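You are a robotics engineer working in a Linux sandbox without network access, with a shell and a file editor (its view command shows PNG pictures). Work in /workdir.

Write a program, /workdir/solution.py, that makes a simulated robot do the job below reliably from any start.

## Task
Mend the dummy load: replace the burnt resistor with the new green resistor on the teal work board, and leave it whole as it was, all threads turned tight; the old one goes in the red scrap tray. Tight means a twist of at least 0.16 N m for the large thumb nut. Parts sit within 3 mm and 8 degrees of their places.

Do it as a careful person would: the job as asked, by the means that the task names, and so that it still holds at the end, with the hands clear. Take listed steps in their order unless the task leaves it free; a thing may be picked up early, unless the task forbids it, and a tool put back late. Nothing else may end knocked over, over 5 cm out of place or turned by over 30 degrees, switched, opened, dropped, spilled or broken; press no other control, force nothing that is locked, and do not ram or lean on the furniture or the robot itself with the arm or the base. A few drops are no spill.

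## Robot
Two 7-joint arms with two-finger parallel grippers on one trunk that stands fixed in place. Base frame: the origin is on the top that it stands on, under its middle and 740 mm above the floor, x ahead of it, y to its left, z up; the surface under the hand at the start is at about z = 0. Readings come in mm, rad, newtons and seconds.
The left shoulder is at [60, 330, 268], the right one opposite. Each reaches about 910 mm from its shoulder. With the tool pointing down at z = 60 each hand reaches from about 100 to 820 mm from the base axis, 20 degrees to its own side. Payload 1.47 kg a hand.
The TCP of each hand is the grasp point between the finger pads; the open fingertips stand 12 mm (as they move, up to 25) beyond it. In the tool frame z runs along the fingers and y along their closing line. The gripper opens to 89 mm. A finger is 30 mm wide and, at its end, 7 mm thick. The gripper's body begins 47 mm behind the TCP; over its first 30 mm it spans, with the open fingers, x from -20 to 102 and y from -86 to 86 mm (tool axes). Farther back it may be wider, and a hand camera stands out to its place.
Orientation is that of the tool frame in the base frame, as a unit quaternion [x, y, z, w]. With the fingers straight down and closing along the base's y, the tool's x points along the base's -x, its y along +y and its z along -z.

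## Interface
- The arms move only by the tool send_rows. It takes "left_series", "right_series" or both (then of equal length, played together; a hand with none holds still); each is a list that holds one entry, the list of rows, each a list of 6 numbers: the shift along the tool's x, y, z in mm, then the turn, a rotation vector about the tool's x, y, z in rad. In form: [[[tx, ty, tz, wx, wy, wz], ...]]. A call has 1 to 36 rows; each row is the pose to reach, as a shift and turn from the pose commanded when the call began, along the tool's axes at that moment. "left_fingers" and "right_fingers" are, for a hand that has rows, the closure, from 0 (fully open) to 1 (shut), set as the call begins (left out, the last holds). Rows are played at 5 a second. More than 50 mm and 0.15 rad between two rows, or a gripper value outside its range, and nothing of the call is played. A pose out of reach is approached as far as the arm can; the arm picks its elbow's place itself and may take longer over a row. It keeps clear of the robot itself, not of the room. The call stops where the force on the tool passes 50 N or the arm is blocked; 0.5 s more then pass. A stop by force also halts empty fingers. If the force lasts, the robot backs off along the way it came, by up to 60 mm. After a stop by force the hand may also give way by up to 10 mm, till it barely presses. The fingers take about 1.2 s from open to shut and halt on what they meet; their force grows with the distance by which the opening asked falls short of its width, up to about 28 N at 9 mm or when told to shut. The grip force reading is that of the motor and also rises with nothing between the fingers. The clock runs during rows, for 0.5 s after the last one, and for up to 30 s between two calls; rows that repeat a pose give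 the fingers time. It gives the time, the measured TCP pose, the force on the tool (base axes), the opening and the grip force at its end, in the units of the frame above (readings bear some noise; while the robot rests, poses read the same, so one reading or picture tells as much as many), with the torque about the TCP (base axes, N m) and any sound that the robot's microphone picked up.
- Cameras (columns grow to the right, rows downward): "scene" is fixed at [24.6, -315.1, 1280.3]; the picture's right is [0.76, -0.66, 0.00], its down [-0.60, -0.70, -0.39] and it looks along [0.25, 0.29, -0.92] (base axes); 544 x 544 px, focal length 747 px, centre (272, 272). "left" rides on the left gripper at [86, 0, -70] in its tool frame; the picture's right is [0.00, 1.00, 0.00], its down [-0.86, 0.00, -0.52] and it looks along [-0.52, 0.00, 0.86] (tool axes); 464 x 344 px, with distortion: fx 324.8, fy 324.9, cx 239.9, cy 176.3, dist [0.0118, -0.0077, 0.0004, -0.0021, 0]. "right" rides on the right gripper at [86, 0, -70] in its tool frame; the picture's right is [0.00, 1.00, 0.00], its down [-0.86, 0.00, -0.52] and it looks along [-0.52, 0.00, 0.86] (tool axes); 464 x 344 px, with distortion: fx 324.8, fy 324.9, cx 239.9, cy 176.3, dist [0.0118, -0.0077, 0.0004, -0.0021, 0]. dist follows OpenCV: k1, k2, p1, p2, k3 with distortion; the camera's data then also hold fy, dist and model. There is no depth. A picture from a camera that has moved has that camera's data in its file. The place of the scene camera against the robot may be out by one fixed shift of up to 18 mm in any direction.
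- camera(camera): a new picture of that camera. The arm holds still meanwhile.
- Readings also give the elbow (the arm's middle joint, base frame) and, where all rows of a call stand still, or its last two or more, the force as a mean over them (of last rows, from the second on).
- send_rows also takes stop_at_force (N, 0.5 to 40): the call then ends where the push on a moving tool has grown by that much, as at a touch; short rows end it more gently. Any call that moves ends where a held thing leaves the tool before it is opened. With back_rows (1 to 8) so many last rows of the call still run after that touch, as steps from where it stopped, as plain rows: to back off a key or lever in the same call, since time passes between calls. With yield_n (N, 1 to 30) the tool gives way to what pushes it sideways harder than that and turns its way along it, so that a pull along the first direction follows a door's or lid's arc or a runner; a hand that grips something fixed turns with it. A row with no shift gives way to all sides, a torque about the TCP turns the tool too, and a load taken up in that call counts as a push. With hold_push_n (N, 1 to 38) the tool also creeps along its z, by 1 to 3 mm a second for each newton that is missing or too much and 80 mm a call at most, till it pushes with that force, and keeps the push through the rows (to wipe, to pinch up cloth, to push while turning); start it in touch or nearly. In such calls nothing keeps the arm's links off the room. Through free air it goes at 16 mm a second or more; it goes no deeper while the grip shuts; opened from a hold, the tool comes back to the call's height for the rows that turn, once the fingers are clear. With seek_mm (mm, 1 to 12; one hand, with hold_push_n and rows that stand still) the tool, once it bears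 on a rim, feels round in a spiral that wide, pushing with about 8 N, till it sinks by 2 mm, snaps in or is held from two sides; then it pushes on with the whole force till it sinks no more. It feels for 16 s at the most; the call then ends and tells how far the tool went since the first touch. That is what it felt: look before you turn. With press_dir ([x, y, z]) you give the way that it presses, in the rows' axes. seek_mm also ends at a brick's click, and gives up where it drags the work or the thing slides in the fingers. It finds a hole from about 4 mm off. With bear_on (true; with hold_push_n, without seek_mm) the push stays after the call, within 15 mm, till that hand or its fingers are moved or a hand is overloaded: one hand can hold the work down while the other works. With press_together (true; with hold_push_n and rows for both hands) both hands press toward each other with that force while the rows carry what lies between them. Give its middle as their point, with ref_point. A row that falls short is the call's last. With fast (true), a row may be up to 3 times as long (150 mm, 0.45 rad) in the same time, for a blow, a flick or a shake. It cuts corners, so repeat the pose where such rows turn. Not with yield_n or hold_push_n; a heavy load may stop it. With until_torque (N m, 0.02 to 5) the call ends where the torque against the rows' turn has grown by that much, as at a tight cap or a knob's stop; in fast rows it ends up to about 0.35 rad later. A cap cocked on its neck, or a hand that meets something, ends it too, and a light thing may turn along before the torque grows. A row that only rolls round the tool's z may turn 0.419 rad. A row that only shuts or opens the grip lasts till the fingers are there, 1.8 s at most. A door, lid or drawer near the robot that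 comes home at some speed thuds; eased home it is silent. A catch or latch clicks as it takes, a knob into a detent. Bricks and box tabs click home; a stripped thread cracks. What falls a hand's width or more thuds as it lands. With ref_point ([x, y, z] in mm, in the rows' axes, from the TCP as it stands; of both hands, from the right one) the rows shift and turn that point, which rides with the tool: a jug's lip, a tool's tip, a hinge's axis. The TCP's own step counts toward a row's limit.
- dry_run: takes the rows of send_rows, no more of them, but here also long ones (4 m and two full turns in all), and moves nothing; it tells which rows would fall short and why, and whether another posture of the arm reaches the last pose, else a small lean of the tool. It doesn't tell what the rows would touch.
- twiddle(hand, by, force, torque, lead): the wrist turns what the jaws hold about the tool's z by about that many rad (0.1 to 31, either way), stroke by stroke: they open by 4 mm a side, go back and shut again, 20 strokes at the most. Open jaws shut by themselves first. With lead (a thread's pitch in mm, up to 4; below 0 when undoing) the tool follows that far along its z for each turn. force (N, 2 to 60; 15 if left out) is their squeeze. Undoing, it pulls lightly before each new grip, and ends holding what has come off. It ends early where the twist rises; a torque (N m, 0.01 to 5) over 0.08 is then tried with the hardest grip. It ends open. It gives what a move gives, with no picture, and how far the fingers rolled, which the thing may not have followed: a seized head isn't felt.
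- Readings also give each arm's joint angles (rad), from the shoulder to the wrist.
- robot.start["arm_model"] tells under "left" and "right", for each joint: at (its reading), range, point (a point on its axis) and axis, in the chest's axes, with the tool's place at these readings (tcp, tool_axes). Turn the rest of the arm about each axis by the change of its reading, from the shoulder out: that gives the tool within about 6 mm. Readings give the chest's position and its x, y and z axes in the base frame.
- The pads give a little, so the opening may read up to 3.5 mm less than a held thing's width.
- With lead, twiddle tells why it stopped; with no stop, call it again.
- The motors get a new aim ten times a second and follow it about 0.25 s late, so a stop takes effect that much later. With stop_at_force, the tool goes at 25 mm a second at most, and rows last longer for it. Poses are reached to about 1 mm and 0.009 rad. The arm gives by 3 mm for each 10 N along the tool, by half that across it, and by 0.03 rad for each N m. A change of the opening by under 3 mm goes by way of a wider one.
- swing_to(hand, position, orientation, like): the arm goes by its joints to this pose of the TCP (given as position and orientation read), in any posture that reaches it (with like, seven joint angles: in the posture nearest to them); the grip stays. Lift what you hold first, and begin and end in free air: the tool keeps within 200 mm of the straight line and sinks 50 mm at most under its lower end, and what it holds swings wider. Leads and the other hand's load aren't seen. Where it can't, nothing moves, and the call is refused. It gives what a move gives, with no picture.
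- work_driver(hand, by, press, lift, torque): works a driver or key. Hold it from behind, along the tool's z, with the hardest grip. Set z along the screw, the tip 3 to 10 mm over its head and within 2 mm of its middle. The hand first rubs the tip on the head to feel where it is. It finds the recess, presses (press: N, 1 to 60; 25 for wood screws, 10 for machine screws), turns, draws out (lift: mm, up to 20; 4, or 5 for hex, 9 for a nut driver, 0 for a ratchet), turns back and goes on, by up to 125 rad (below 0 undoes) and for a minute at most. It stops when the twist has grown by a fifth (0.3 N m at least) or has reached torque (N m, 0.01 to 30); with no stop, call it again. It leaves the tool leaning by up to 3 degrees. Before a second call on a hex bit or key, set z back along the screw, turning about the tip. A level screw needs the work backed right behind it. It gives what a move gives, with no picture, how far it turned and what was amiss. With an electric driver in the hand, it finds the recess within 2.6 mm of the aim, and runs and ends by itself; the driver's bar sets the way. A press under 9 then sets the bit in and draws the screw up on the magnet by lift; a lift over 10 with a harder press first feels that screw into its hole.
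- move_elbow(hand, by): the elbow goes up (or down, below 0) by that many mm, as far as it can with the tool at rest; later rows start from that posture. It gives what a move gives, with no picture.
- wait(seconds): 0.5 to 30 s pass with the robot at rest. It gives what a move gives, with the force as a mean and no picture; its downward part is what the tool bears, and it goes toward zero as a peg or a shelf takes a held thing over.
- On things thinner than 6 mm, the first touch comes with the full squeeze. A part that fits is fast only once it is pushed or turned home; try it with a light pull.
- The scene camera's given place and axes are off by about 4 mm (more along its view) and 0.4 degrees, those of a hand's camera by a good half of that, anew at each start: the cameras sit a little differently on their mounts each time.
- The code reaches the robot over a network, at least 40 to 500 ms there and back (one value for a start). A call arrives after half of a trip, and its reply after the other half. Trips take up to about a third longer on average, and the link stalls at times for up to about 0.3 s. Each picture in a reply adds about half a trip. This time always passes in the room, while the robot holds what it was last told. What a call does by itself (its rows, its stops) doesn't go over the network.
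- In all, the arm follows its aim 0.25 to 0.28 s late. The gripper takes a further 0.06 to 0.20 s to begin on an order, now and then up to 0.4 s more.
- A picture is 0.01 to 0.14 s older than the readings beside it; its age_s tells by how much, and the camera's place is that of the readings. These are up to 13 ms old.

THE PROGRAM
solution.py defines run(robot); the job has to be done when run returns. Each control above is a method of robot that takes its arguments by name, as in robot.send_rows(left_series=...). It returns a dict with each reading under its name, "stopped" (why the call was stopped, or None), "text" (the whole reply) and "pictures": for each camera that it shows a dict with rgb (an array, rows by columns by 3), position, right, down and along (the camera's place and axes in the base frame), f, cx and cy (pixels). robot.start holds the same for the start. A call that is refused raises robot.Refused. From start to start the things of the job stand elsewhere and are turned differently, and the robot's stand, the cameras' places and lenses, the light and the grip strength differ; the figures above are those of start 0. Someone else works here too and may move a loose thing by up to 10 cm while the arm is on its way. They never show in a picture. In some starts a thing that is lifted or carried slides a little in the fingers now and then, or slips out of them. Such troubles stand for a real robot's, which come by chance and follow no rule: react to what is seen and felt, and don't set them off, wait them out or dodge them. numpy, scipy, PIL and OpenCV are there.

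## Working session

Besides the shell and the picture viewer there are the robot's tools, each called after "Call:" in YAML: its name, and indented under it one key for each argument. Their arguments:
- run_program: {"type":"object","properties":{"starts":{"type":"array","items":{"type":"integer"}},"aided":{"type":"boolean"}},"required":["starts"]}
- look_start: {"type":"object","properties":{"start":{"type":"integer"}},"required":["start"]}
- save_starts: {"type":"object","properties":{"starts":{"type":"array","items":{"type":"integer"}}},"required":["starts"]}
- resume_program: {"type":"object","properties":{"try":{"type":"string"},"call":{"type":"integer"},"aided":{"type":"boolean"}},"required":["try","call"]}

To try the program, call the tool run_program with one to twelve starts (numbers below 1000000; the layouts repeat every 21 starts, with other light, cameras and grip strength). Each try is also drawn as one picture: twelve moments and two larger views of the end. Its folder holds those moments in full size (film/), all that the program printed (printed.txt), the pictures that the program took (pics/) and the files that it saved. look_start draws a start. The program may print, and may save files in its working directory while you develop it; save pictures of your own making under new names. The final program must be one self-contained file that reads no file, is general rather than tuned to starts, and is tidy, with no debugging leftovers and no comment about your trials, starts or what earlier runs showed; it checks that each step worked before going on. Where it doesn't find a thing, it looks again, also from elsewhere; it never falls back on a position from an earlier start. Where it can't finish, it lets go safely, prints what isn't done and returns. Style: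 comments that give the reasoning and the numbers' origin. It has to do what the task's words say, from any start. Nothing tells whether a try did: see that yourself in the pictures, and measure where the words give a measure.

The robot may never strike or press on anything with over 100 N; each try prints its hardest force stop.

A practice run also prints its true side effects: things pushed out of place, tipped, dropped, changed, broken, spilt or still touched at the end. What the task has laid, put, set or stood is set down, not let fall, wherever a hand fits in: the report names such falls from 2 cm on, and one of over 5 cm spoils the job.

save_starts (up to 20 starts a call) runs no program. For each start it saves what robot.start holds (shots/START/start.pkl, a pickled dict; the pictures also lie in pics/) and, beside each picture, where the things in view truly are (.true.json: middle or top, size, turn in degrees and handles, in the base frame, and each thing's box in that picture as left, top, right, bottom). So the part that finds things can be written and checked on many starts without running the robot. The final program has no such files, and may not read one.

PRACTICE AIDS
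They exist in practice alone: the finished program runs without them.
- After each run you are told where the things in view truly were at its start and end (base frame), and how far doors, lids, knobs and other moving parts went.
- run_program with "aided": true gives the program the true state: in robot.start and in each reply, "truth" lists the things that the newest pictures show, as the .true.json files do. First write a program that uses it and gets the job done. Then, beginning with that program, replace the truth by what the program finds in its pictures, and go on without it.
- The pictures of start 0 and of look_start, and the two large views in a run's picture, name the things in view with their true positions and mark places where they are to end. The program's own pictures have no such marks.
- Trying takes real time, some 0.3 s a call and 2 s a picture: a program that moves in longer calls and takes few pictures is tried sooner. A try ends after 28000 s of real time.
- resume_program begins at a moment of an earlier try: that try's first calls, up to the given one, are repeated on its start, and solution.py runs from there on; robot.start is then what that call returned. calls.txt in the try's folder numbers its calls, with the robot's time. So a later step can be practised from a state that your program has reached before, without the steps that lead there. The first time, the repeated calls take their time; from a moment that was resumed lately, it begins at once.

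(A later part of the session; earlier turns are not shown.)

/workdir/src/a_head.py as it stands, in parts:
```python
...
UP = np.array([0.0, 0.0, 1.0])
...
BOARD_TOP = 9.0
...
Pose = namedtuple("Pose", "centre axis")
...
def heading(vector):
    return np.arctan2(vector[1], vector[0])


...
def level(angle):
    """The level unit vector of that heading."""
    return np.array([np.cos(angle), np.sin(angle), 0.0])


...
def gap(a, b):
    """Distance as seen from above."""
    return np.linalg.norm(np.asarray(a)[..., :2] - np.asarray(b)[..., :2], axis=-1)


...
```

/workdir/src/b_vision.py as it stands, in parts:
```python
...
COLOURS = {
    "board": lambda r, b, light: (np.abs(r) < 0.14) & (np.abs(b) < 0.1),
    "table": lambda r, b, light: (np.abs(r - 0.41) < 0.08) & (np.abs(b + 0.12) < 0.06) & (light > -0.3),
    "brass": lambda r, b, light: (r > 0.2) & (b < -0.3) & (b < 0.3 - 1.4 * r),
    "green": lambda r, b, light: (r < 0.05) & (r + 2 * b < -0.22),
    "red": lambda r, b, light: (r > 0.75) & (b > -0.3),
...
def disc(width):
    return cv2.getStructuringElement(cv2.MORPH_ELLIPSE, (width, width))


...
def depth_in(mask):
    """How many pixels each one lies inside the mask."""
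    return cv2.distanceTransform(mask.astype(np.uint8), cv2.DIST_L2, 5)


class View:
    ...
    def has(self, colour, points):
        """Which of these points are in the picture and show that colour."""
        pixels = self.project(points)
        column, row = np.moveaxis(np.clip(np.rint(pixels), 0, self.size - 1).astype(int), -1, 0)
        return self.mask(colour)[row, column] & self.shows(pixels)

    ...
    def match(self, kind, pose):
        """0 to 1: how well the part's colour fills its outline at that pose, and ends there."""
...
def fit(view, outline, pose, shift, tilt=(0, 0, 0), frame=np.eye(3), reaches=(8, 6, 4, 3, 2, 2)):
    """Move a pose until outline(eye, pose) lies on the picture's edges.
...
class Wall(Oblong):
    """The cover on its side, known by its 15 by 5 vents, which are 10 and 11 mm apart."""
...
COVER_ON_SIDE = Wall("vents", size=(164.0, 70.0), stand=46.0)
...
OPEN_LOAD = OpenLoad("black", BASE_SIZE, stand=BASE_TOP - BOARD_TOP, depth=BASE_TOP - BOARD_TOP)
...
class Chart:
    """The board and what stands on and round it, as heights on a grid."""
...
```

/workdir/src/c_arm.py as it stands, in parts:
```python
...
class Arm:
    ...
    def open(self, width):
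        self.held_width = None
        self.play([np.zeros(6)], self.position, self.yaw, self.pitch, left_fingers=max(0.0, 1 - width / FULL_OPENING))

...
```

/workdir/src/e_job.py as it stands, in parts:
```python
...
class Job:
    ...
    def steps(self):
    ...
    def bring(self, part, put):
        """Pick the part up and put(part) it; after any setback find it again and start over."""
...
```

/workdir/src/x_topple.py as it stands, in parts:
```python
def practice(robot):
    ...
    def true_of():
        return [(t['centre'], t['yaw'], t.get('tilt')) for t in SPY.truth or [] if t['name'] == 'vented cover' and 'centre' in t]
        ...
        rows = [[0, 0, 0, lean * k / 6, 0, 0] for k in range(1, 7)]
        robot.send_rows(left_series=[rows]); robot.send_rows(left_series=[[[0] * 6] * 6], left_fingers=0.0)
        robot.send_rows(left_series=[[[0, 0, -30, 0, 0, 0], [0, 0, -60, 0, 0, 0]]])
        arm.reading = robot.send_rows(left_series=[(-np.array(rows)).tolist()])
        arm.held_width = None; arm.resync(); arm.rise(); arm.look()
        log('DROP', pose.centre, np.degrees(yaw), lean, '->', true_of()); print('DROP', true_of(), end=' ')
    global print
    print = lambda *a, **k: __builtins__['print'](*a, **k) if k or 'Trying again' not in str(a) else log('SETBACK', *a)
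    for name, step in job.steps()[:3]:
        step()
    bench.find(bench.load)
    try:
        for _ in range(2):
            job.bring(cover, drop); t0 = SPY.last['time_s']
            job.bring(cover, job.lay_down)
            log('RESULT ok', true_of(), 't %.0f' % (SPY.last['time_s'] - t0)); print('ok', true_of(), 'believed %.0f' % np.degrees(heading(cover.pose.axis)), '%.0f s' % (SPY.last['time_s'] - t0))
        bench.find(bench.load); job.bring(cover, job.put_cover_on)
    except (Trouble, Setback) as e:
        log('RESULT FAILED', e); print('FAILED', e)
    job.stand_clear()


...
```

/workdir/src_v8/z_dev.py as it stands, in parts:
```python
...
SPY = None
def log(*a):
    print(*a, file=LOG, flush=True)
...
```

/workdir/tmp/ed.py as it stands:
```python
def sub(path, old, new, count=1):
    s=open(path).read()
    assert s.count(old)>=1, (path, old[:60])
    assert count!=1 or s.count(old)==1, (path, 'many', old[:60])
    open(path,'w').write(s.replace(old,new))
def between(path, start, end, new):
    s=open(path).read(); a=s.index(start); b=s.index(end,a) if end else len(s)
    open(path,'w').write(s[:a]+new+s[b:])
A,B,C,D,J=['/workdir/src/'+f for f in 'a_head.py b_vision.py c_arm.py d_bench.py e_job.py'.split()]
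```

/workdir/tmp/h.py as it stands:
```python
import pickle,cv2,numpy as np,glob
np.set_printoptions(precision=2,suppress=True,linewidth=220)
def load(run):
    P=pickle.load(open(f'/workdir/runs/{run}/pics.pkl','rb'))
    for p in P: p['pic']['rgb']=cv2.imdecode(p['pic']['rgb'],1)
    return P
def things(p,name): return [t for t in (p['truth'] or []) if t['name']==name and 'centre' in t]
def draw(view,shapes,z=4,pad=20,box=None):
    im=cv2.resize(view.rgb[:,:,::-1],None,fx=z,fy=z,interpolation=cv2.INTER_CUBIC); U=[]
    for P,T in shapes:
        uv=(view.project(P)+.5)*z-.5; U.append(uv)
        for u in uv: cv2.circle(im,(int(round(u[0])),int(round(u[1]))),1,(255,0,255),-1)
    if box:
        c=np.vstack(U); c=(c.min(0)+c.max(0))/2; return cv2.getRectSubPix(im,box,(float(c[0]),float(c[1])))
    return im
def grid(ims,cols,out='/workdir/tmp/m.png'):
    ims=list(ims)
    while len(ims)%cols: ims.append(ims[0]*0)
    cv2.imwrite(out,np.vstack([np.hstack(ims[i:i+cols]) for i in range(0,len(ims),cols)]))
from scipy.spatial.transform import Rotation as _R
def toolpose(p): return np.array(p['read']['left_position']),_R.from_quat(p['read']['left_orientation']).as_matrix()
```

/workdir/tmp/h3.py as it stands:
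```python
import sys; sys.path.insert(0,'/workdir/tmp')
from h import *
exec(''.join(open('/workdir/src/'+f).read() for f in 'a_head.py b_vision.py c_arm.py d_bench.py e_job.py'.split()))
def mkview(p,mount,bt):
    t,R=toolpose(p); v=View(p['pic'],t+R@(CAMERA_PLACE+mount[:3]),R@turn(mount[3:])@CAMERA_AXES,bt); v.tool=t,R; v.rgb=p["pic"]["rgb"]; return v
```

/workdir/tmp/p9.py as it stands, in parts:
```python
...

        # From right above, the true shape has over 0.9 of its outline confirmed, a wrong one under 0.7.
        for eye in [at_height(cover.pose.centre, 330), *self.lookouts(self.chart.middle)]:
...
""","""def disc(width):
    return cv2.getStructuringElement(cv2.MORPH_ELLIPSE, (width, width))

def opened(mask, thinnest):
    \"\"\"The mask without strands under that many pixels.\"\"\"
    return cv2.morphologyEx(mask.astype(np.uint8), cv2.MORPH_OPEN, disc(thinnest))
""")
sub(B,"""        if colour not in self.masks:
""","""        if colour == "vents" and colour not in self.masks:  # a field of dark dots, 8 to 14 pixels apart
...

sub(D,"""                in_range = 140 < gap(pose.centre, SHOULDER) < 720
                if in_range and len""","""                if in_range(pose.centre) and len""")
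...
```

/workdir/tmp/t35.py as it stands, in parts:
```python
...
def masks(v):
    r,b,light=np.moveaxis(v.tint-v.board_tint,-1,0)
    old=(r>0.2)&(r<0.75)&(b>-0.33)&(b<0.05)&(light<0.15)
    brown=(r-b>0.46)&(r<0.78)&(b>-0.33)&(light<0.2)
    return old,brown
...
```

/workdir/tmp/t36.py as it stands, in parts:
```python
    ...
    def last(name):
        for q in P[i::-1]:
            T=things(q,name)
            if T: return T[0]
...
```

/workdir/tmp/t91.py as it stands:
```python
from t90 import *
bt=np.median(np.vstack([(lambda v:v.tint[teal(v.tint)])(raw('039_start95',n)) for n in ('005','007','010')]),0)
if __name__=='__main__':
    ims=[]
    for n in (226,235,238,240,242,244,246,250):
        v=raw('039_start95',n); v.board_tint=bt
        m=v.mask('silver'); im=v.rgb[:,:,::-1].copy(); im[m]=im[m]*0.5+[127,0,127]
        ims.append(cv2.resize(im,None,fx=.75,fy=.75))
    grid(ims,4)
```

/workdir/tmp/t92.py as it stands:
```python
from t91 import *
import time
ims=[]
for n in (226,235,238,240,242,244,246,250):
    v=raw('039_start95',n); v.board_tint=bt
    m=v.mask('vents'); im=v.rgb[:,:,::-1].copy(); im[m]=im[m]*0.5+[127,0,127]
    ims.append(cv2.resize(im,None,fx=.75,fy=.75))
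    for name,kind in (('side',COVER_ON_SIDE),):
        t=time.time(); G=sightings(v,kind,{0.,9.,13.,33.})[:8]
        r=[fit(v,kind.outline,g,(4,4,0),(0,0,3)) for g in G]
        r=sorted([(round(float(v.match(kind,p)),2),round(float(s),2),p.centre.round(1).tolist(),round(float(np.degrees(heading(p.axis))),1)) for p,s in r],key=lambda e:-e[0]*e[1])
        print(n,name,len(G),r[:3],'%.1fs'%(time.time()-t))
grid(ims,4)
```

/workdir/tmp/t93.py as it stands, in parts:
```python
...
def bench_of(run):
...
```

Call:
run_program:
  starts: [0,1,3]
  aided: true

```text
start 0: the program ran to its end; ended at 513 s after 318 calls; force stops 0; side effects: none; picture: runs/040_start0/film.png
truly, at the start (base frame, mm): green resistor middle [233.0, -31.0, 41.0], turned -142.0 degrees; vented cover middle [364.0, 86.0, 68.0], turned -90.0 degrees; large thumb nut middle [364.0, 129.0, 110.0], turned -90.0 degrees; large thumb nut middle [364.0, 43.0, 110.0], turned -90.0 degrees; red scrap tray top [439.0, -119.0, 13.0], turned 90.0 degrees; red scrap tray middle [439.0, -119.0, 22.0], turned -90.0 degrees; dummy load base middle [364.0, 78.0, 64.0], turned -90.0 degrees; teal work board middle [374.0, 86.0, 12.0], turned -90.0 degrees; green t-shirt middle [328.0, -368.0, 42.0], its own corners (two of the hem, then the upper outer ends) [[292.0, -247.0, 2.0], [195.0, -401.0, 11.0], [265.0, -426.0, 11.0], [342.0, -315.0, 1.0]], the middle of its top edge [277.0, -473.0, 8.0], 12% lying open; dummy load leaflet middle [661.0, 74.0, 133.0], turned -87.0 degrees
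truly, at the end (base frame, mm): green resistor middle [233.0, -31.0, 41.0], turned -142.0 degrees; vented cover middle [364.0, 86.0, 68.0], turned -90.0 degrees; large thumb nut middle [347.0, -156.0, 16.0], turned 67.0 degrees; large thumb nut middle [275.0, -143.0, 16.0], turned 129.0 degrees; red scrap tray top [439.0, -119.0, 13.0], turned 90.0 degrees; orange t-shirt middle [278.0, 548.0, 51.0], its own corners (two of the hem, then the upper outer ends) [[279.0, 634.0, 1.0], [250.0, 596.0, 2.0], [187.0, 470.0, 1.0], [208.0, 614.0, 1.0]], the middle of its top edge [241.0, 494.0, 77.0], 11% lying open; folded blue t-shirt middle [583.0, 537.0, 29.0], turned -89.0 degrees; folded blue t-shirt middle [588.0, 543.0, 10.0], turned -91.0 degrees
DROP [([496.0, 144.0, 44.0], 89.0, 0)] ok [([370.0, 276.0, 44.0], 0.0, 0)] believed 0 50 s
DROP [([494.0, 72.0, 44.0], -88.0, 0)] ok [([370.0, 276.0, 44.0], 0.0, 0)] believed -0 47 s
wall 601 sim 513 pics 46

start 1: the program ran to its end; ended at 1127 s after 717 calls; force stops 0; side effects: none; picture: runs/040_start1/film.png
truly, at the start (base frame, mm): green resistor middle [223.0, -65.0, 41.0], turned -83.0 degrees; vented cover middle [364.0, 36.0, 68.0], turned -90.0 degrees; large thumb nut middle [364.0, 79.0, 110.0], turned -90.0 degrees; large thumb nut middle [364.0, -7.0, 110.0], turned -90.0 degrees; red scrap tray top [397.0, -171.0, 13.0], turned -20.0 degrees; red scrap tray middle [397.0, -171.0, 22.0], turned 160.0 degrees; green t-shirt middle [329.0, -418.0, 42.0], its own corners (two of the hem, then the upper outer ends) [[293.0, -297.0, 2.0], [195.0, -451.0, 11.0], [265.0, -476.0, 11.0], [343.0, -364.0, 1.0]], the middle of its top edge [277.0, -523.0, 8.0], 12% lying open;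 dummy load base middle [364.0, 28.0, 64.0], turned -90.0 degrees; teal work board middle [374.0, 36.0, 12.0], turned -90.0 degrees; dummy load leaflet middle [664.0, 28.0, 133.0], turned -91.0 degrees
truly, at the end (base frame, mm): green resistor middle [364.0, 98.0, 65.0], turned -90.0 degrees; green resistor middle [364.0, 60.0, 65.0], turned -90.0 degrees; green resistor middle [223.0, -65.0, 41.0], turned -83.0 degrees; green resistor middle [364.0, -26.0, 65.0], turned -90.0 degrees; vented cover middle [472.0, 59.0, 32.0], turned 88.0 degrees; large thumb nut middle [267.0, -194.0, 16.0], turned 125.0 degrees; large thumb nut middle [458.0, -86.0, 16.0], turned -1.0 degrees; burnt resistor middle [364.0, 12.0, 65.0], turned -90.0 degrees; red scrap tray top [397.0, -171.0, 13.0], turned -20.0 degrees; orange t-shirt middle [278.0, 498.0, 51.0], its own corners (two of the hem, then the upper outer ends) [[279.0, 584.0, 1.0], [250.0, 546.0, 2.0], [187.0, 420.0, 1.0], [207.0, 564.0, 1.0]], the middle of its top edge [241.0, 444.0, 77.0], 11% lying open; folded blue t-shirt middle [582.0, 487.0, 29.0], turned -89.0 degrees; folded blue t-shirt middle [588.0, 494.0, 10.0], turned -91.0 degrees
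DROP [([387.0, 198.0, 44.0], 1.0, 0)] ok [([376.0, 227.0, 44.0], 0.0, 0)] believed -0 42 s
DROP [([472.0, 59.0, 32.0], 88.0, 90)] FAILED the cover did not get there in 12 tries
wall 1129 sim 1127 pics 153

start 3: the program ran to its end; ended at 874 s after 649 calls; force stops 0; side effects: none; picture: runs/040_start3/film.png
truly, at the start (base frame, mm): green resistor middle [404.0, 270.0, 41.0], turned -74.0 degrees; vented cover middle [364.0, 136.0, 68.0], turned -90.0 degrees; large thumb nut middle [364.0, 179.0, 110.0], turned -90.0 degrees; large thumb nut middle [364.0, 93.0, 110.0], turned -90.0 degrees; red scrap tray top [401.0, -61.0, 13.0], turned -33.0 degrees; red scrap tray middle [401.0, -61.0, 22.0], turned 147.0 degrees; dummy load leaflet middle [654.0, 118.0, 133.0], turned -92.0 degrees; dummy load base middle [364.0, 128.0, 64.0], turned -90.0 degrees; teal work board middle [374.0, 136.0, 12.0], turned -90.0 degrees; orange t-shirt middle [278.0, 598.0, 51.0], its own corners (two of the hem, then the upper outer ends) [[279.0, 684.0, 1.0], [250.0, 646.0, 2.0], [187.0, 520.0, 1.0], [208.0, 664.0, 1.0]], the middle of its top edge [241.0, 544.0, 77.0], 11% lying open; folded blue t-shirt middle [583.0, 587.0, 29.0], turned -89.0 degrees; green t-shirt middle [328.0, -318.0, 42.0], its own corners (two of the hem, then the upper outer ends) [[292.0, -197.0, 2.0], [195.0, -351.0, 11.0], [265.0, -376.0, 11.0], [342.0, -265.0, 1.0]], the middle of its top edge [277.0, -423.0, 8.0], 12% lying open; folded blue t-shirt middle [588.0, 593.0, 10.0], turned -91.0 degrees
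truly, at the end (base frame, mm): green resistor middle [364.0, 198.0, 65.0], turned -90.0 degrees; green resistor middle [364.0, 160.0, 65.0], turned -90.0 degrees; green resistor middle [404.0, 270.0, 41.0], turned -74.0 degrees; green resistor middle [364.0, 74.0, 65.0], turned -90.0 degrees; vented cover middle [273.0, 380.0, 32.0], turned 46.0 degrees; large thumb nut middle [281.0, -103.0, 16.0], turned 112.0 degrees; large thumb nut middle [245.0, -5.0, 16.0], turned 23.0 degrees; burnt resistor middle [364.0, 112.0, 65.0], turned -90.0 degrees; red scrap tray top [401.0, -61.0, 13.0], turned -33.0 degrees; orange t-shirt middle [278.0, 598.0, 51.0], its own corners (two of the hem, then the upper outer ends) [[279.0, 684.0, 1.0], [250.0, 646.0, 2.0], [187.0, 520.0, 1.0], [208.0, 664.0, 1.0]], the middle of its top edge [241.0, 544.0, 77.0], 11% lying open; dummy load base middle [364.0, 128.0, 64.0], turned -90.0 degrees; folded blue t-shirt middle [583.0, 587.0, 29.0], turned -89.0 degrees; teal work board middle [374.0, 136.0, 12.0], turned -90.0 degrees
DROP [([273.0, 380.0, 32.0], 46.0, 90)] FAILED the cover did not get there in 12 tries
wall 951 sim 874 pics 143
```

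```bash
cd /workdir; for s in 1 3; do echo == $s; awk '/^DROP/{n++} n>=('$s'==1?2:1)' runs/040_start$s/log.txt | grep -v dry_run | cut -c1-260 | head -70; done
```

```text
== 1
DROP [458.7  57.7  79. ] 89.93489928536482 0.85 -> [([472.0, 59.0, 32.0], 88.0, 90)]
#247 t438.3 swing_to {'hand': 'left'} p [504.   57.4 215.4] yaw 90 q3 0.3 q7 2.2 F [-0.4 -0.1 -0.8] Tz -0.04 w 88.3 
#248 t442.4 send_rows {} p [358.6 130.8 327.7] yaw -33 q3 0.2 q7 -0.1 F [ 0.   0.3 -0.5] Tz -0.01 w 88.3 
#249 t443.5 swing_to {'hand': 'left'} p [359.6 129.9 327.9] yaw -33 q3 0.0 q7 -0.0 F [-1.4  0.3  0. ] Tz -0.01 w 88.3 
#250 t445.8 send_rows {} p [467.4  55.7 226.1] yaw -0 q3 0.4 q7 1.1 F [-0.2  0.4  0.8] Tz 0.02 w 88.3 
PIC 33 practice>right_cover>find_dropped_cover>shows_it>look_down
  cand cover [('1.23/0.91', [471.3, 59.2, 55.0], [0.04, 1.0, 0.0])] err [ -0.7   0.2 -12. ] tilt 90
#252 t447.6 send_rows {} p [433.8  59.4 225.8] yaw 0 q3 0.4 q7 1.1 F [1.  0.  0.3] Tz -0.01 w 88.3 
PIC 34 practice>right_cover>find_dropped_cover>shows_it>look_down
  cand cover [('1.15/0.90', [471.5, 58.9, 55.0], [0.04, 1.0, 0.0])] err [ -0.5  -0.1 -12. ] tilt 90
  dropped (164.0, 70.0) [471.5  58.9  55. ] [0.04, 1.0, 0.0] [([472.0, 59.0, 32.0], 88.0, 90)]
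#254 t451.4 send_rows {} p [325.5  64.1 215.9] yaw -93 q3 -0.1 q7 -0.8 F [-1.2  0.2  0.2] Tz -0.01 w 88.3 
PIC 35 practice>right_cover>find_crown
  crown -1.0
#257 t455.2 send_rows {} p [400.6  72.2 214.7] yaw -3 q3 0.0 q7 0.6 F [ 0.  -0.5 -0.8] Tz -0.03 w 88.3 
#258 t458.6 send_rows {} p [473.   78.3 215.1] yaw 88 q3 0.0 q7 2.1 F [ 0.  -0.3  0.9] Tz 0.02 w 88.3 
PIC 36 practice>right_cover>find>confirm
  cand cover [('1.21/0.97', [471.5, 58.6, 55.0], [0.04, 1.0, 0.0]), ('1.21/0.97', [471.5, 58.6, 55.0], [0.04, 1.0, 0.0])] err [ -0.5  -0.4 -12. ] tilt 90
#261 t460.1 send_rows {'left_fingers': 0.0} p [473.   78.1 215.3] yaw 88 q3 0.0 q7 2.1 F [ 0.2 -0.5  0. ] Tz 0.02 w 88.3 
#262 t461.4 send_rows {} p [471.8  59.1 215.4] yaw 88 q3 0.0 q7 2.1 F [ 0.4 -0.6  1.4] Tz -0.01 w 88.3 
#263 t467.2 send_rows {'stop_at_force': 6} p [469.8  59.6  91.4] yaw 88 q3 -0.0 q7 2.1 F [-0.6  0.4 -0.6] Tz -0.01 w 88.3 
PIC 37 practice>right_cover>pick_up>reach_for>stays
  cand cover [] 
#266 t469.4 send_rows {} p [469.9  59.  215. ] yaw 88 q3 -0.0 q7 2.1 F [-1.5 -0.4 -0.1] Tz 0.02 w 88.3 
#267 t470.7 send_rows {} p [472.   79.6 214.4] yaw 88 q3 -0.1 q7 2.1 F [0.7 0.9 0. ] Tz -0.02 w 88.3 
PIC 38 practice>right_cover>pick_up>reach_for>find>confirm
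  cand cover [('1.21/0.97', [471.3, 58.4, 55.0], [0.04, 1.0, 0.0]), ('1.21/0.97', [471.3, 58.4, 55.0], [0.04, 1.0, 0.0])] err [ -0.7  -0.6 -12. ] tilt 90
#270 t472.1 send_rows {'left_fingers': 0.0} p [472.   79.5 214.3] yaw 87 q3 -0.1 q7 2.1 F [ 0.3 -0.5 -0.3] Tz -0.02 w 88.3 
#271 t473.5 send_rows {} p [471.4  58.9 215.2] yaw 87 q3 -0.0 q7 2.1 F [ 0.7 -0.2 -0.5] Tz 0.01 w 88.3 
#272 t479.3 send_rows {'stop_at_force': 6} p [472.   57.8  91.3] yaw 87 q3 -0.0 q7 2.1 F [-0.4 -0.1  0.4] Tz 0.02 w 88.3 
PIC 39 practice>right_cover>pick_up>reach_for>stays
  cand cover [] 
#275 t481.6 send_rows {} p [471.7  57.8 213.4] yaw 87 q3 -0.0 q7 2.1 F [ 0.9 -0.4  0.3] Tz 0.01 w 88.3 
#276 t482.9 send_rows {} p [473.   77.9 213.4] yaw 88 q3 -0.0 q7 2.1 F [-0.3 -0.9 -0.6] Tz 0.0 w 88.3 
PIC 40 practice>right_cover>pick_up>reach_for>find>confirm
  cand cover [('1.20/0.97', [471.2, 58.6, 55.0], [0.04, 1.0, 0.0]), ('1.20/0.97', [471.2, 58.6, 55.0], [0.04, 1.0, 0.0])] err [ -0.8  -0.4 -12. ] tilt 90
#279 t484.3 send_rows {'left_fingers': 0.0} p [472.8  77.6 213.2] yaw 87 q3 -0.0 q7 2.1 F [-0.3  0.8  1. ] Tz 0.02 w 88.3 
#280 t485.6 send_rows {} p [471.5  58.5 213.3] yaw 87 q3 -0.0 q7 2.1 F [-0.8  1.   0.4] Tz 0.01 w 88.3 
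#281 t491.4 send_rows {'stop_at_force': 6} p [472.6  58.1  91.1] yaw 87 q3 -0.0 q7 2.1 F [-0.4  0.3 -0.4] Tz 0.01 w 88.3 
PIC 41 practice>right_cover>pick_up>reach_for>stays
  cand cover [] 
#284 t493.6 send_rows {} p [470.7  59.1 215.2] yaw 87 q3 -0.0 q7 2.1 F [-0.3 -0.1  0.4] Tz 0.02 w 88.3 
#285 t494.9 send_rows {} p [471.8  78.6 215.4] yaw 87 q3 -0.0 q7 2.1 F [-0.4 -0.4 -0.7] Tz 0.03 w 88.3 
PIC 42 practice>right_cover>pick_up>reach_for>find>confirm
  cand cover [('1.21/0.96', [471.2, 58.5, 55.0], [0.04, 1.0, 0.0]), ('1.21/0.96', [471.2, 58.5, 55.0], [0.04, 1.0, 0.0])] err [ -0.8  -0.5 -12. ] tilt 90
  !! reach_for Setback('the fingers could not get round it')
  !! reach_for Setback('the fingers could not get round it')
  !! pick_up Setback('the fingers could not get round it')
SETBACK The cover: the fingers could not get round it. Trying again.
#287 t499.4 send_rows {} p [361.4 129.  327.2] yaw -34 q3 -0.2 q7 0.1 F [ 0.4 -0.4 -0.2] Tz -0.01 w 88.3 
#288 t500.7 swing_to {'hand': 'left'} p [360.  130.3 327.9] yaw -34 q3 -0.0 q7 0.0 F [-0.5  0.3  0.9] Tz 0.02 w 88.3 
#289 t503.0 send_rows {} p [433.9  59.  224.7] yaw 0 q3 0.4 q7 1.1 F [ 0.5 -0.2  0.5] Tz -0.02 w 88.3 
PIC 43 practice>right_cover>find_dropped_cover>shows_it>look_down
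  cand cover [('1.17/0.92', [471.1, 58.9, 55.0], [0.04, 1.0, 0.0])] err [ -0.9  -0.1 -12. ] tilt 90
#291 t504.4 send_rows {} p [434.   59.8 224.8] yaw 0 q3 0.4 q7 1.1 F [-0.4  0.  -0.4] Tz -0.02 w 88.3 
PIC 44 practice>right_cover>find_dropped_cover>shows_it>look_down
  cand cover [('1.14/0.92', [471.5, 58.8, 55.0], [0.04, 1.0, 0.0])] err [ -0.5  -0.2 -12. ] tilt 90
  dropped (164.0, 70.0) [471.5  58.8  55. ] [0.04, 1.0, 0.0] [([472.0, 59.0, 32.0], 88.0, 90)]
#293 t508.3 send_rows {} p [326.   64.4 215.9] yaw -92 q3 -0.1 q7 -0.8 F [-0.4  0.2  0.1] Tz 0.02 w 88.3 
PIC 45 practice>right_cover>find_crown
  crown -1.0
#296 t512.1 send_rows {} p [398.9  71.3 214.8] yaw -2 q3 0.0 q7 0.6 F [-0.1 -0.2 -0.1] Tz 0.01 w 88.3 
#297 t515.4 send_rows {} p [471.9  78.1 215.3] yaw 88 q3 0.0 q7 2.1 F [ 0.5  0.7 -0.5] Tz -0.01 w 88.3 
PIC 46 practice>right_cover>find>confirm
  cand cover [('1.20/0.97', [471.7, 58.8, 55.0], [0.04, 1.0, 0.0]), ('1.20/0.97', [471.7, 58.8, 55.0], [0.04, 1.0, 0.0])] err [ -0.3  -0.2 -12. ] tilt 90
#300 t516.9 send_rows {'left_fingers': 0.0} p [472.2  78.2 216.3] yaw 88 q3 0.0 q7 2.1 F [-0.3  0.8  0. ] Tz -0.02 w 88.3 
#301 t518.2 send_rows {} p [472.2  58.8 215.4] yaw 88 q3 0.0 q7 2.1 F [0.3 0.5 0.3] Tz -0.02 w 88.3 
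#302 t524.0 send_rows {'stop_at_force': 6} p [472.7  59.8  91.8] yaw 88 q3 0.0 q7 2.1 F [0.  0.1 0.9] Tz 0.01 w 88.3 
PIC 47 practice>right_cover>pick_up>reach_for>stays
  cand cover [] 
== 3
DROP [340.3 318.3  79. ] 45.08252180870807 0.85 -> [([273.0, 380.0, 32.0], 46.0, 90)]
#191 t328.7 swing_to {'hand': 'left'} p [372.3 286.  215.2] yaw 45 q3 0.2 q7 0.8 F [-0.3 -0.1 -0.5] Tz -0.03 w 88.7 
#192 t331.6 send_rows {} p [360.7 128.8 328. ] yaw -34 q3 0.2 q7 -0.1 F [-0.1  0.2 -0.3] Tz -0.01 w 88.7 
#193 t332.7 swing_to {'hand': 'left'} p [360.3 130.1 327.9] yaw -33 q3 0.0 q7 -0.0 F [ 0.2 -0.8  1.2] Tz 0.02 w 88.7 
#194 t334.9 send_rows {} p [334.  286.7 225.2] yaw 0 q3 0.0 q7 0.3 F [-0.2  0.3  0. ] Tz -0.01 w 88.7 
PIC 23 practice>right_cover>find_dropped_cover>shows_it>look_down
  cand cover [] 
  cand cover [('0.76/0.46', [283.2, 361.1, 79.0], [0.69, 0.72, 0.0]), ('0.58/0.52', [282.6, 363.4, 73.2], [0.7, 0.72, 0.01])] err [ 10.2 -18.9  12. ] tilt 90
#196 t336.7 send_rows {} p [246.2 359.8 226.5] yaw 0 q3 -0.2 q7 0.0 F [ 1.  -0.9  0. ] Tz 0.0 w 88.7 
PIC 24 practice>right_cover>find_dropped_cover>shows_it>look_down
  cand cover [('1.20/0.89', [273.2, 380.4, 55.0], [0.69, 0.72, 0.0])] err [  0.2   0.4 -12. ] tilt 90
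  dropped (164.0, 70.0) [273.2 380.4  55. ] [0.69, 0.72, 0.0] [([273.0, 380.0, 32.0], 46.0, 90)]
#198 t339.2 send_rows {} p [378.7 279.9 215.7] yaw 46 q3 0.2 q7 0.9 F [-0.2 -0.4  0.8] Tz -0.02 w 88.7 
PIC 25 practice>right_cover>find_crown
  crown 1.0
#201 t341.2 send_rows {} p [287.3 396.4 215.6] yaw 46 q3 -0.1 q7 0.6 F [-1.6  0.4 -0.2] Tz -0.02 w 88.7 
PIC 26 practice>right_cover>find>confirm
  cand cover [('1.20/0.92', [273.3, 380.0, 55.0], [0.69, 0.72, 0.0]), ('1.20/0.92', [273.3, 380.0, 55.0], [0.69, 0.72, 0.0])] err [  0.3  -0.  -12. ] tilt 90
#204 t342.2 send_rows {'left_fingers': 0.0} p [287.5 396.2 215.6] yaw 46 q3 -0.1 q7 0.6 F [ 1.2 -0.3  0.2] Tz 0.01 w 88.7 
#205 t343.4 send_rows {} p [272.9 381.1 214.5] yaw 46 q3 -0.0 q7 0.6 F [-0.6 -0.6  0.7] Tz 0.0 w 88.7 
#206 t349.1 send_rows {'stop_at_force': 6} p [273.6 379.1  91.8] yaw 46 q3 -0.1 q7 0.6 F [ 0.4 -0.3 -0.4] Tz -0.03 w 88.7 
PIC 27 practice>right_cover>pick_up>reach_for>stays
  cand cover [] 
#209 t350.9 send_rows {} p [272.  381.6 214.5] yaw 46 q3 -0.0 q7 0.6 F [ 0.3 -0.1  0.7] Tz 0.02 w 88.7 
#210 t352.1 send_rows {} p [285.9 394.9 215.3] yaw 46 q3 -0.1 q7 0.6 F [ 0.6 -0.6  0.2] Tz 0.01 w 88.7 
PIC 28 practice>right_cover>pick_up>reach_for>find>confirm
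  cand cover [('1.20/0.94', [273.4, 379.9, 55.0], [0.69, 0.72, 0.0]), ('1.20/0.94', [273.4, 379.9, 55.0], [0.69, 0.72, 0.0])] err [  0.4  -0.1 -12. ] tilt 90
#213 t353.0 send_rows {'left_fingers': 0.0} p [285.8 394.8 215.3] yaw 46 q3 -0.1 q7 0.6 F [-0.1  0.6  0.3] Tz 0.0 w 88.7 
#214 t354.2 send_rows {} p [272.7 379.4 214.3] yaw 46 q3 -0.0 q7 0.6 F [-0.1  0.4 -0.3] Tz -0.01 w 88.7 
#215 t359.9 send_rows {'stop_at_force': 6} p [272.6 379.2  90.8] yaw 46 q3 -0.0 q7 0.6 F [ 0.3  0.4 -1. ] Tz 0.01 w 88.7 
PIC 29 practice>right_cover>pick_up>reach_for>stays
  cand cover [] 
#218 t361.7 send_rows {} p [273.3 379.5 213.1] yaw 46 q3 -0.0 q7 0.6 F [0.1 0.  0.1] Tz 0.0 w 88.7 
#219 t362.9 send_rows {} p [287.  394.3 213.7] yaw 46 q3 -0.1 q7 0.6 F [ 0.8 -0.2  0.6] Tz -0.01 w 88.7 
PIC 30 practice>right_cover>pick_up>reach_for>find>confirm
  cand cover [('1.22/0.93', [273.2, 379.8, 55.0], [0.69, 0.72, 0.0]), ('1.22/0.93', [273.3, 379.8, 55.0], [0.69, 0.72, 0.0])] err [  0.2  -0.2 -12. ] tilt 90
#222 t363.9 send_rows {'left_fingers': 0.0} p [287.  394.2 213.7] yaw 46 q3 -0.1 q7 0.6 F [ 0.2 -0.3  0.3] Tz 0.01 w 88.7 
#223 t365.1 send_rows {} p [272.8 379.8 214.4] yaw 46 q3 -0.0 q7 0.6 F [ 0.2  0.1 -0.7] Tz -0.01 w 88.7 
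#224 t370.8 send_rows {'stop_at_force': 6} p [270.7 378.6  89.9] yaw 46 q3 -0.1 q7 0.6 F [ 0.1 -0.2  0.3] Tz 0.01 w 88.7 
PIC 31 practice>right_cover>pick_up>reach_for>stays
  cand cover [] 
#227 t372.6 send_rows {} p [272.5 379.8 213.1] yaw 46 q3 -0.0 q7 0.6 F [-0.4  0.3 -0.5] Tz 0.0 w 88.7 
#228 t373.8 send_rows {} p [287.6 395.3 213.9] yaw 46 q3 -0.1 q7 0.6 F [-0.6  0.  -0.4] Tz 0.01 w 88.7 
PIC 32 practice>right_cover>pick_up>reach_for>find>confirm
  cand cover [('1.19/0.93', [273.3, 380.4, 55.0], [0.69, 0.72, 0.0]), ('1.19/0.92', [273.3, 380.4, 55.0], [0.69, 0.72, 0.0])] err [  0.3   0.4 -12. ] tilt 90
  !! reach_for Setback('the fingers could not get round it')
  !! reach_for Setback('the fingers could not get round it')
  !! pick_up Setback('the fingers could not get round it')
SETBACK The cover: the fingers could not get round it. Trying again.
#230 t377.0 send_rows {} p [359.6 128.9 328.8] yaw -34 q3 0.2 q7 -0.1 F [-0.1 -0.7  0.2] Tz 0.0 w 88.7 
#231 t378.0 swing_to {'hand': 'left'} p [360.1 130.2 328. ] yaw -34 q3 0.0 q7 -0.0 F [ 0.1 -0.6 -0.1] Tz 0.0 w 88.7 
#232 t380.4 send_rows {} p [235.4 382.3 226. ] yaw 0 q3 -0.3 q7 -0.2 F [-0.7  0.2  0.1] Tz 0.01 w 88.7 
PIC 33 practice>right_cover>find_dropped_cover>shows_it>look_down
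  cand cover [('1.20/0.90', [273.4, 380.0, 55.0], [0.69, 0.72, 0.0])] err [  0.4  -0.  -12. ] tilt 90
#234 t381.5 send_rows {} p [235.3 382.2 226.3] yaw 0 q3 -0.3 q7 -0.2 F [-0.3 -0.3  0.3] Tz -0.02 w 88.7 
PIC 34 practice>right_cover>find_dropped_cover>shows_it>look_down
  cand cover [('1.20/0.90', [273.4, 379.9, 55.0], [0.69, 0.72, 0.0])] err [  0.4  -0.1 -12. ] tilt 90
  dropped (164.0, 70.0) [273.4 379.9  55. ] [0.69, 0.72, 0.0] [([273.0, 380.0, 32.0], 46.0, 90)]
#236 t384.1 send_rows {} p [378.  279.5 214.4] yaw 46 q3 0.4 q7 0.8 F [-0.2 -0.4 -0.2] Tz -0.01 w 88.7 
PIC 35 practice>right_cover>find_crown
  crown 1.0
#239 t386.1 send_rows {} p [287.6 393.3 213.4] yaw 46 q3 0.1 q7 0.5 F [-0.2  1.  -0.9] Tz 0.01 w 88.7 
PIC 36 practice>right_cover>find>confirm
  cand cover [('1.20/0.95', [273.1, 380.1, 55.0], [0.7, 0.72, 0.0]), ('1.20/0.95', [273.1, 380.1, 55.0], [0.7, 0.72, 0.0])] err [  0.1   0.1 -12. ] tilt 90
#242 t387.1 send_rows {'left_fingers': 0.0} p [287.9 393.1 213.5] yaw 46 q3 0.1 q7 0.5 F [-0.3  0.2 -0.3] Tz 0.02 w 88.7 
#243 t388.2 send_rows {} p [272.8 380.8 215.1] yaw 46 q3 0.1 q7 0.5 F [-0.5  0.6 -0.1] Tz -0.03 w 88.7 
#244 t393.9 send_rows {'stop_at_force': 6} p [273.4 378.2  91.7] yaw 46 q3 0.1 q7 0.5 F [ 0.1  0.8 -0.3] Tz 0.01 w 88.7 
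PIC 37 practice>right_cover>pick_up>reach_for>stays
  cand cover [] 
#247 t395.7 send_rows {} p [274.5 378.6 215.9] yaw 46 q3 0.1 q7 0.5 F [ 0.8 -0.3 -0.3] Tz 0.0 w 88.7 
```

```bash
cd /workdir/tmp; python3 - <<'E'
s=open('p9.py').read()
a=s.index('''sub(B,"""        if colour not in self.masks:''');  b=s.index('sub(D,"""                in_range')
s=s[:a]+'''between(B,"    def mask(self, colour):","    def has(self","""    def scale(self, z):
        \\"\\"\\"Pixels to the mm at that height, in the middle of the picture.\\"\\"\\"
        return self.focal[0] * max(-self.axes[2, 2], 0.5) / (self.eye[2] - z)

    def vents(self):
        \\"\\"\\"Where there is a field of dark dots, 6 mm wide and up to 11 mm apart.\\"\\"\\"
        scale = self.scale(BOARD_TOP + COVER_ON_SIDE.stand)
        dots = cv2.morphologyEx(self.lab[..., 0], cv2.MORPH_BLACKHAT, disc(10 * scale)) > 10
        _, labels, boxes, _ = cv2.connectedComponentsWithStats(dots.astype(np.uint8))
        dots &= (boxes[:, 2:4].max(1) < 12 * scale)[labels]
        return cv2.morphologyEx(dots.astype(np.uint8), cv2.MORPH_CLOSE, disc(15 * scale)) > 0

    def mask(self, colour):
        if colour not in self.masks:
            mask = self.vents() if colour == "vents" else COLOURS[colour](*np.moveaxis(self.tint - self.board_tint, -1, 0))
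            if colour == "burnt":
                # Its middle looks like the base and the fingers, and so counts only between brown
                # ends: where a disc of 22 mm radius, which just spans that gap, cannot get.
                radius = 22 * self.scale(20)
                ends = opened(mask & self.mask("brown"), 5)
                mask &= depth_in(depth_in(ends == 0) < radius) > radius - 2
            self.masks[colour] = mask
        return self.masks[colour]

""")
sub(B,"""            mask = self.vents() if colour == "vents" else COLOURS[colour](*np.moveaxis(self.tint - self.board_tint, -1, 0))
""","""            tint = np.moveaxis(self.tint - self.board_tint, -1, 0)
            mask = self.vents() if colour == "vents" else COLOURS[colour](*tint)
""")

'''+s[b:]
s=s.replace('''    return cv2.getStructuringElement(cv2.MORPH_ELLIPSE, (width, width))''','''    return cv2.getStructuringElement(cv2.MORPH_ELLIPSE, (int(width) | 1,) * 2)''')
open('p9.py','w').write(s)
E
python3 p9.py; python3 t92.py; cat > t95.py <<'E'
from h3 import *
ims=[]
for run,ns,pose in (('040_start1',(33,35,36,37),Pose(np.array([471.5,58.6,55]),level(np.radians(88)))),('040_start3',(24,25,26,27),Pose(np.array([273.2,380,55]),level(np.radians(46))))):
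    P=load(run); mount,bt,_=pickle.load(open(f'/workdir/runs/{run}/state.pkl','rb'))
    for n in ns:
        v=mkview(P[n],mount,bt); m=v.mask('vents'); im=v.rgb[:,:,::-1].copy(); im[m]=im[m]*0.6+[100,0,100]
        ims.append(cv2.resize(im,None,fx=.75,fy=.75))
        p,s=fit(v,COVER_ON_SIDE.outline,pose,(4,4,0),(0,0,3))
        print(run,n,'match %.2f support %.2f'%(v.match(COVER_ON_SIDE,p),s),p.centre,[round(float(fit(v,lambda e,q:Wall.vents(q,[2*side]),Pose(p.centre-44*UP,p.axis),(2,2,0),reaches=(4,3,2,2))[1]),2) for side in (1,-1)])
grid(ims,4)
E
python3 t95.py; sed -n '240,252p' ../runs/040_start1/calls.txt; sed -n '184,194p' ../runs/040_start3/calls.txt
```

```text
226 side 4 [(0.67, 0.35, [446.8, 67.5, 55.0], 89.8), (0.71, 0.25, [453.6, 75.6, 46.0], 85.9), (0.69, 0.24, [445.1, 65.5, 59.0], 88.8)] 0.2s
235 side 4 [(0.94, 0.99, [455.2, 72.3, 55.0], 89.7), (0.91, 0.67, [454.7, 70.7, 59.0], 89.6), (0.94, 0.38, [456.5, 76.6, 46.0], 89.9)] 0.2s
238 side 4 [(0.9, 0.97, [456.0, 72.5, 55.0], 89.8), (0.88, 0.61, [457.2, 73.0, 59.0], 89.7), (0.89, 0.38, [452.8, 71.7, 46.0], 89.2)] 0.2s
240 side 4 [(0.81, 0.44, [449.3, 74.6, 59.0], 89.7), (0.81, 0.44, [450.8, 73.6, 55.0], 89.7), (0.8, 0.41, [454.3, 71.1, 46.0], 89.6)] 0.2s
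242 side 4 [(0.82, 0.43, [449.0, 73.2, 59.0], 89.7), (0.82, 0.43, [450.5, 73.4, 55.0], 89.7), (0.8, 0.44, [454.0, 73.3, 46.0], 89.8)] 0.2s
244 side 4 [(0.81, 0.44, [445.2, 71.3, 59.0], 92.5), (0.81, 0.43, [450.0, 73.6, 55.0], 89.7), (0.78, 0.36, [453.7, 79.8, 46.0], 90.1)] 0.2s
246 side 4 [(0.92, 0.93, [455.0, 73.6, 55.0], 89.9), (0.91, 0.93, [455.0, 71.4, 59.0], 89.9), (0.95, 0.79, [455.4, 78.9, 46.0], 89.8)] 0.2s
250 side 4 [(0.94, 0.97, [455.1, 71.9, 55.0], 89.7), (0.91, 0.63, [455.2, 70.0, 59.0], 89.6), (0.95, 0.45, [455.1, 77.0, 46.0], 89.6)] 0.2s
040_start1 33 match 0.94 support 0.91 [471.34  59.24  55.  ] [0.19, 0.46]
040_start1 35 match 0.92 support 0.96 [471.58  58.65  55.  ] [0.88, 0.16]
040_start1 36 match 0.93 support 0.97 [471.5   58.65  55.  ] [0.17, 0.14]
040_start1 37 match 0.94 support 0.95 [471.83  58.54  55.  ] [0.07, 0.07]
040_start3 24 match 0.92 support 0.91 [273.25 380.38  55.  ] [0.25, 0.48]
040_start3 25 match 0.92 support 0.81 [272.94 379.97  55.  ] [0.2, 0.86]
040_start3 26 match 0.93 support 0.92 [273.33 379.97  55.  ] [0.21, 0.15]
040_start3 27 match 0.90 support 0.93 [273.32 380.    55.  ] [0.07, 0.09]
240 427.9 s send_rows
241 429.8 s send_rows
242 432.5 s send_rows
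243 433.6 s send_rows
244 435.5 s send_rows
245 437.0 s send_rows
246 437.2 s camera
247 438.3 s swing_to
248 442.4 s send_rows
249 443.5 s swing_to
250 445.8 s send_rows
251 446.0 s camera
252 447.6 s send_rows
184 319.3 s send_rows
185 321.1 s send_rows
186 323.6 s send_rows
187 324.6 s send_rows
188 326.4 s send_rows
189 327.8 s send_rows
190 327.8 s camera
191 328.7 s swing_to
192 331.6 s send_rows
193 332.7 s swing_to
194 334.9 s send_rows
```

View /workdir/tmp/m.png

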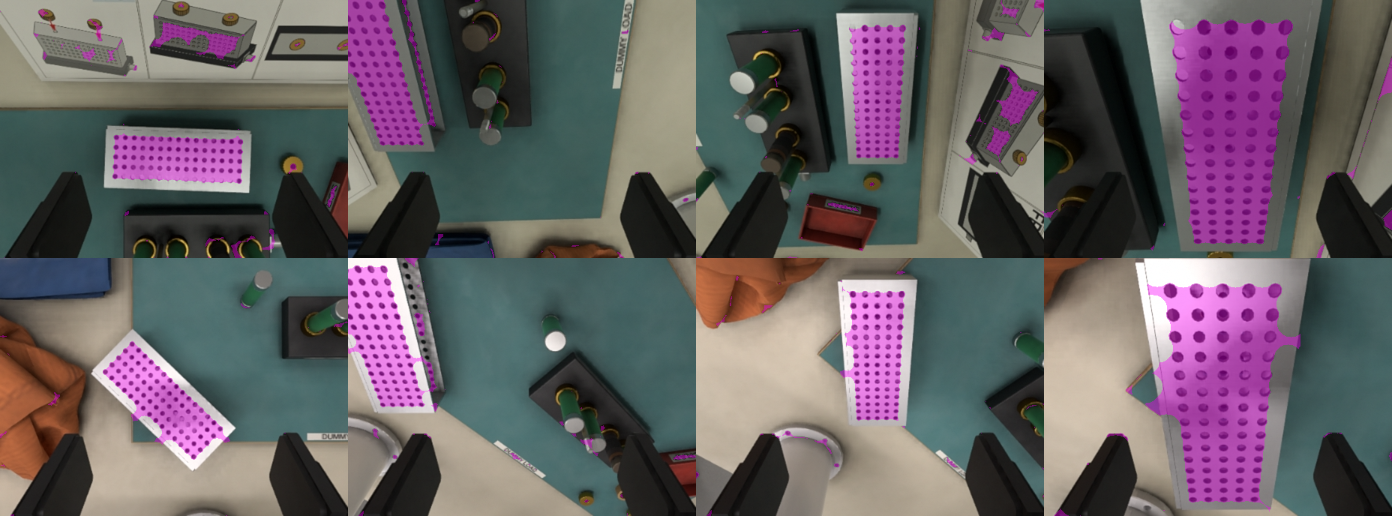

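```bash
cd /workdir/tmp; sed -i 's/the true shape has over 0.9 of its outline confirmed/the true shape has about 0.9 of its outline confirmed/' p9.py; python3 p9.py; cat > mkres.py <<'E'
from t93 import *
import base64,zlib
S=[]
for run,where in (('040_start1',(504,57)),('040_start3',(372,286))):
    b=bench_of(run); mount,bt,chart=pickle.load(open(f'/workdir/runs/{run}/state.pkl','rb'))
    S.append((where,mount,bt,chart,[tuple(p.pose) for p in (b.load,b.tray,b.new,*b.nuts)]))
src=open('../src/x_topple.py').read()
a=src.index('    for name, step in job.steps()[:3]'); e=src.index('    except (Trouble')
src=src[:a]+'''    import base64, zlib
    global TRIES
    TRIES = 5
    S = pickle.loads(zlib.decompress(base64.b64decode(STATE)))
    _, arm.mount, arm.board_tint, chart, poses = min(S, key=lambda s: gap(s[0], arm.position))
    bench.chart = Chart.__new__(Chart); vars(bench.chart).update(chart)
    for p, q in zip((bench.load, bench.tray, bench.new, *bench.nuts), poses): p.pose = Pose(*q)
    bench.load.kind = OPEN_LOAD
    job.held, job.grip = cover, Pose(np.array([0, 0, 1.]), np.array([1., 0, 0]))
    try:
        t0 = SPY.last['time_s']
        job.bring(cover, job.lay_down)
        log('RESULT ok', true_of(), 't %.0f' % (SPY.last['time_s'] - t0)); print('ok', true_of(), 'believed %.0f' % np.degrees(heading(cover.pose.axis)), '%.0f s' % (SPY.last['time_s'] - t0))
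'''+src[e:]+'\nSTATE = %r\n'%base64.b64encode(zlib.compress(pickle.dumps(S),9))
open('../src/x_res.py','w').write(src); print(len(src))
E
python3 mkres.py; cd ..; ./build.sh z_dev.py x_res.py
```

```text
25344
1988 ../solution.py
```

Call:
resume_program:
  try: "040_start3"
  call: 189
  aided: true

```text
start 3: the program crashed; ended at 328 s after 0 calls; force stops 0; side effects: none; picture: runs/041_start3/film.png
truly, at the start (base frame, mm): green resistor middle [404.0, 270.0, 41.0], turned -74.0 degrees; vented cover middle [364.0, 136.0, 68.0], turned -90.0 degrees; large thumb nut middle [364.0, 179.0, 110.0], turned -90.0 degrees; large thumb nut middle [364.0, 93.0, 110.0], turned -90.0 degrees; red scrap tray top [401.0, -61.0, 13.0], turned -33.0 degrees; red scrap tray middle [401.0, -61.0, 22.0], turned 147.0 degrees; dummy load leaflet middle [654.0, 118.0, 133.0], turned -92.0 degrees; dummy load base middle [364.0, 128.0, 64.0], turned -90.0 degrees; teal work board middle [374.0, 136.0, 12.0], turned -90.0 degrees; orange t-shirt middle [278.0, 598.0, 51.0], its own corners (two of the hem, then the upper outer ends) [[279.0, 684.0, 1.0], [250.0, 646.0, 2.0], [187.0, 520.0, 1.0], [208.0, 664.0, 1.0]], the middle of its top edge [241.0, 544.0, 77.0], 11% lying open; folded blue t-shirt middle [583.0, 587.0, 29.0], turned -89.0 degrees; green t-shirt middle [328.0, -318.0, 42.0], its own corners (two of the hem, then the upper outer ends) [[292.0, -197.0, 2.0], [195.0, -351.0, 11.0], [265.0, -376.0, 11.0], [342.0, -265.0, 1.0]], the middle of its top edge [277.0, -423.0, 8.0], 12% lying open; folded blue t-shirt middle [588.0, 593.0, 10.0], turned -91.0 degrees
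truly, at the end (base frame, mm): green resistor middle [364.0, 198.0, 65.0], turned -90.0 degrees; green resistor middle [364.0, 160.0, 65.0], turned -90.0 degrees; green resistor middle [404.0, 270.0, 41.0], turned -74.0 degrees; green resistor middle [364.0, 74.0, 65.0], turned -90.0 degrees; vented cover middle [273.0, 380.0, 32.0], turned 46.0 degrees; large thumb nut middle [281.0, -103.0, 16.0], turned 112.0 degrees; large thumb nut middle [245.0, -5.0, 16.0], turned 23.0 degrees; burnt resistor middle [364.0, 112.0, 65.0], turned -90.0 degrees; red scrap tray top [401.0, -61.0, 13.0], turned -33.0 degrees; dummy load base middle [364.0, 128.0, 64.0], turned -90.0 degrees; teal work board middle [374.0, 136.0, 12.0], turned -90.0 degrees; dummy load leaflet middle [654.0, 118.0, 133.0], turned -92.0 degrees; orange t-shirt middle [278.0, 598.0, 51.0], its own corners (two of the hem, then the upper outer ends) [[279.0, 684.0, 1.0], [250.0, 646.0, 2.0], [187.0, 520.0, 1.0], [208.0, 664.0, 1.0]], the middle of its top edge [241.0, 544.0, 77.0], 11% lying open; red scrap tray middle [401.0, -61.0, 22.0], turned 147.0 degrees; folded blue t-shirt middle [583.0, 587.0, 29.0], turned -89.0 degrees; folded blue t-shirt middle [588.0, 593.0, 10.0], turned -91.0 degrees
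CRASH KeyError('scene')
Traceback (most recent call last):
  File "solution.py", line 1941, in run
    b = SPY.job.bench
        ^^^^^^^^^^^^^
AttributeError: 'function' object has no attribute 'bench'
```

```bash
cd /workdir; d=$(ls -d runs/* | tail -1); echo $d; grep -v dry_run $d/log.txt | cut -c1-230 | head -130
```

```text
runs/041_start3
Traceback (most recent call last):
  File "solution.py", line 1937, in run
    try: globals().get('practice', _run)(SPY)
         ~~~~~~~~~~~~~~~~~~~~~~~~~~~~~~~^^^^^
  File "solution.py", line 1948, in practice
    rng = np.random.default_rng(int(np.asarray(robot.start['pictures']['scene']['rgb']).sum()) % 100000)
                                               ~~~~~~~~~~~~~~~~~~~~~~~^^^^^^^^^
KeyError: 'scene'
```

```bash
cd /workdir; sed -i "s/^    rng = .*/    rng = np.random.default_rng(1)/" src/x_res.py; ./build.sh z_dev.py x_res.py; python3 -m pyflakes solution.py 2>&1 | head
```

```text
1988 ../solution.py
python3.13: No module named pyflakes
```

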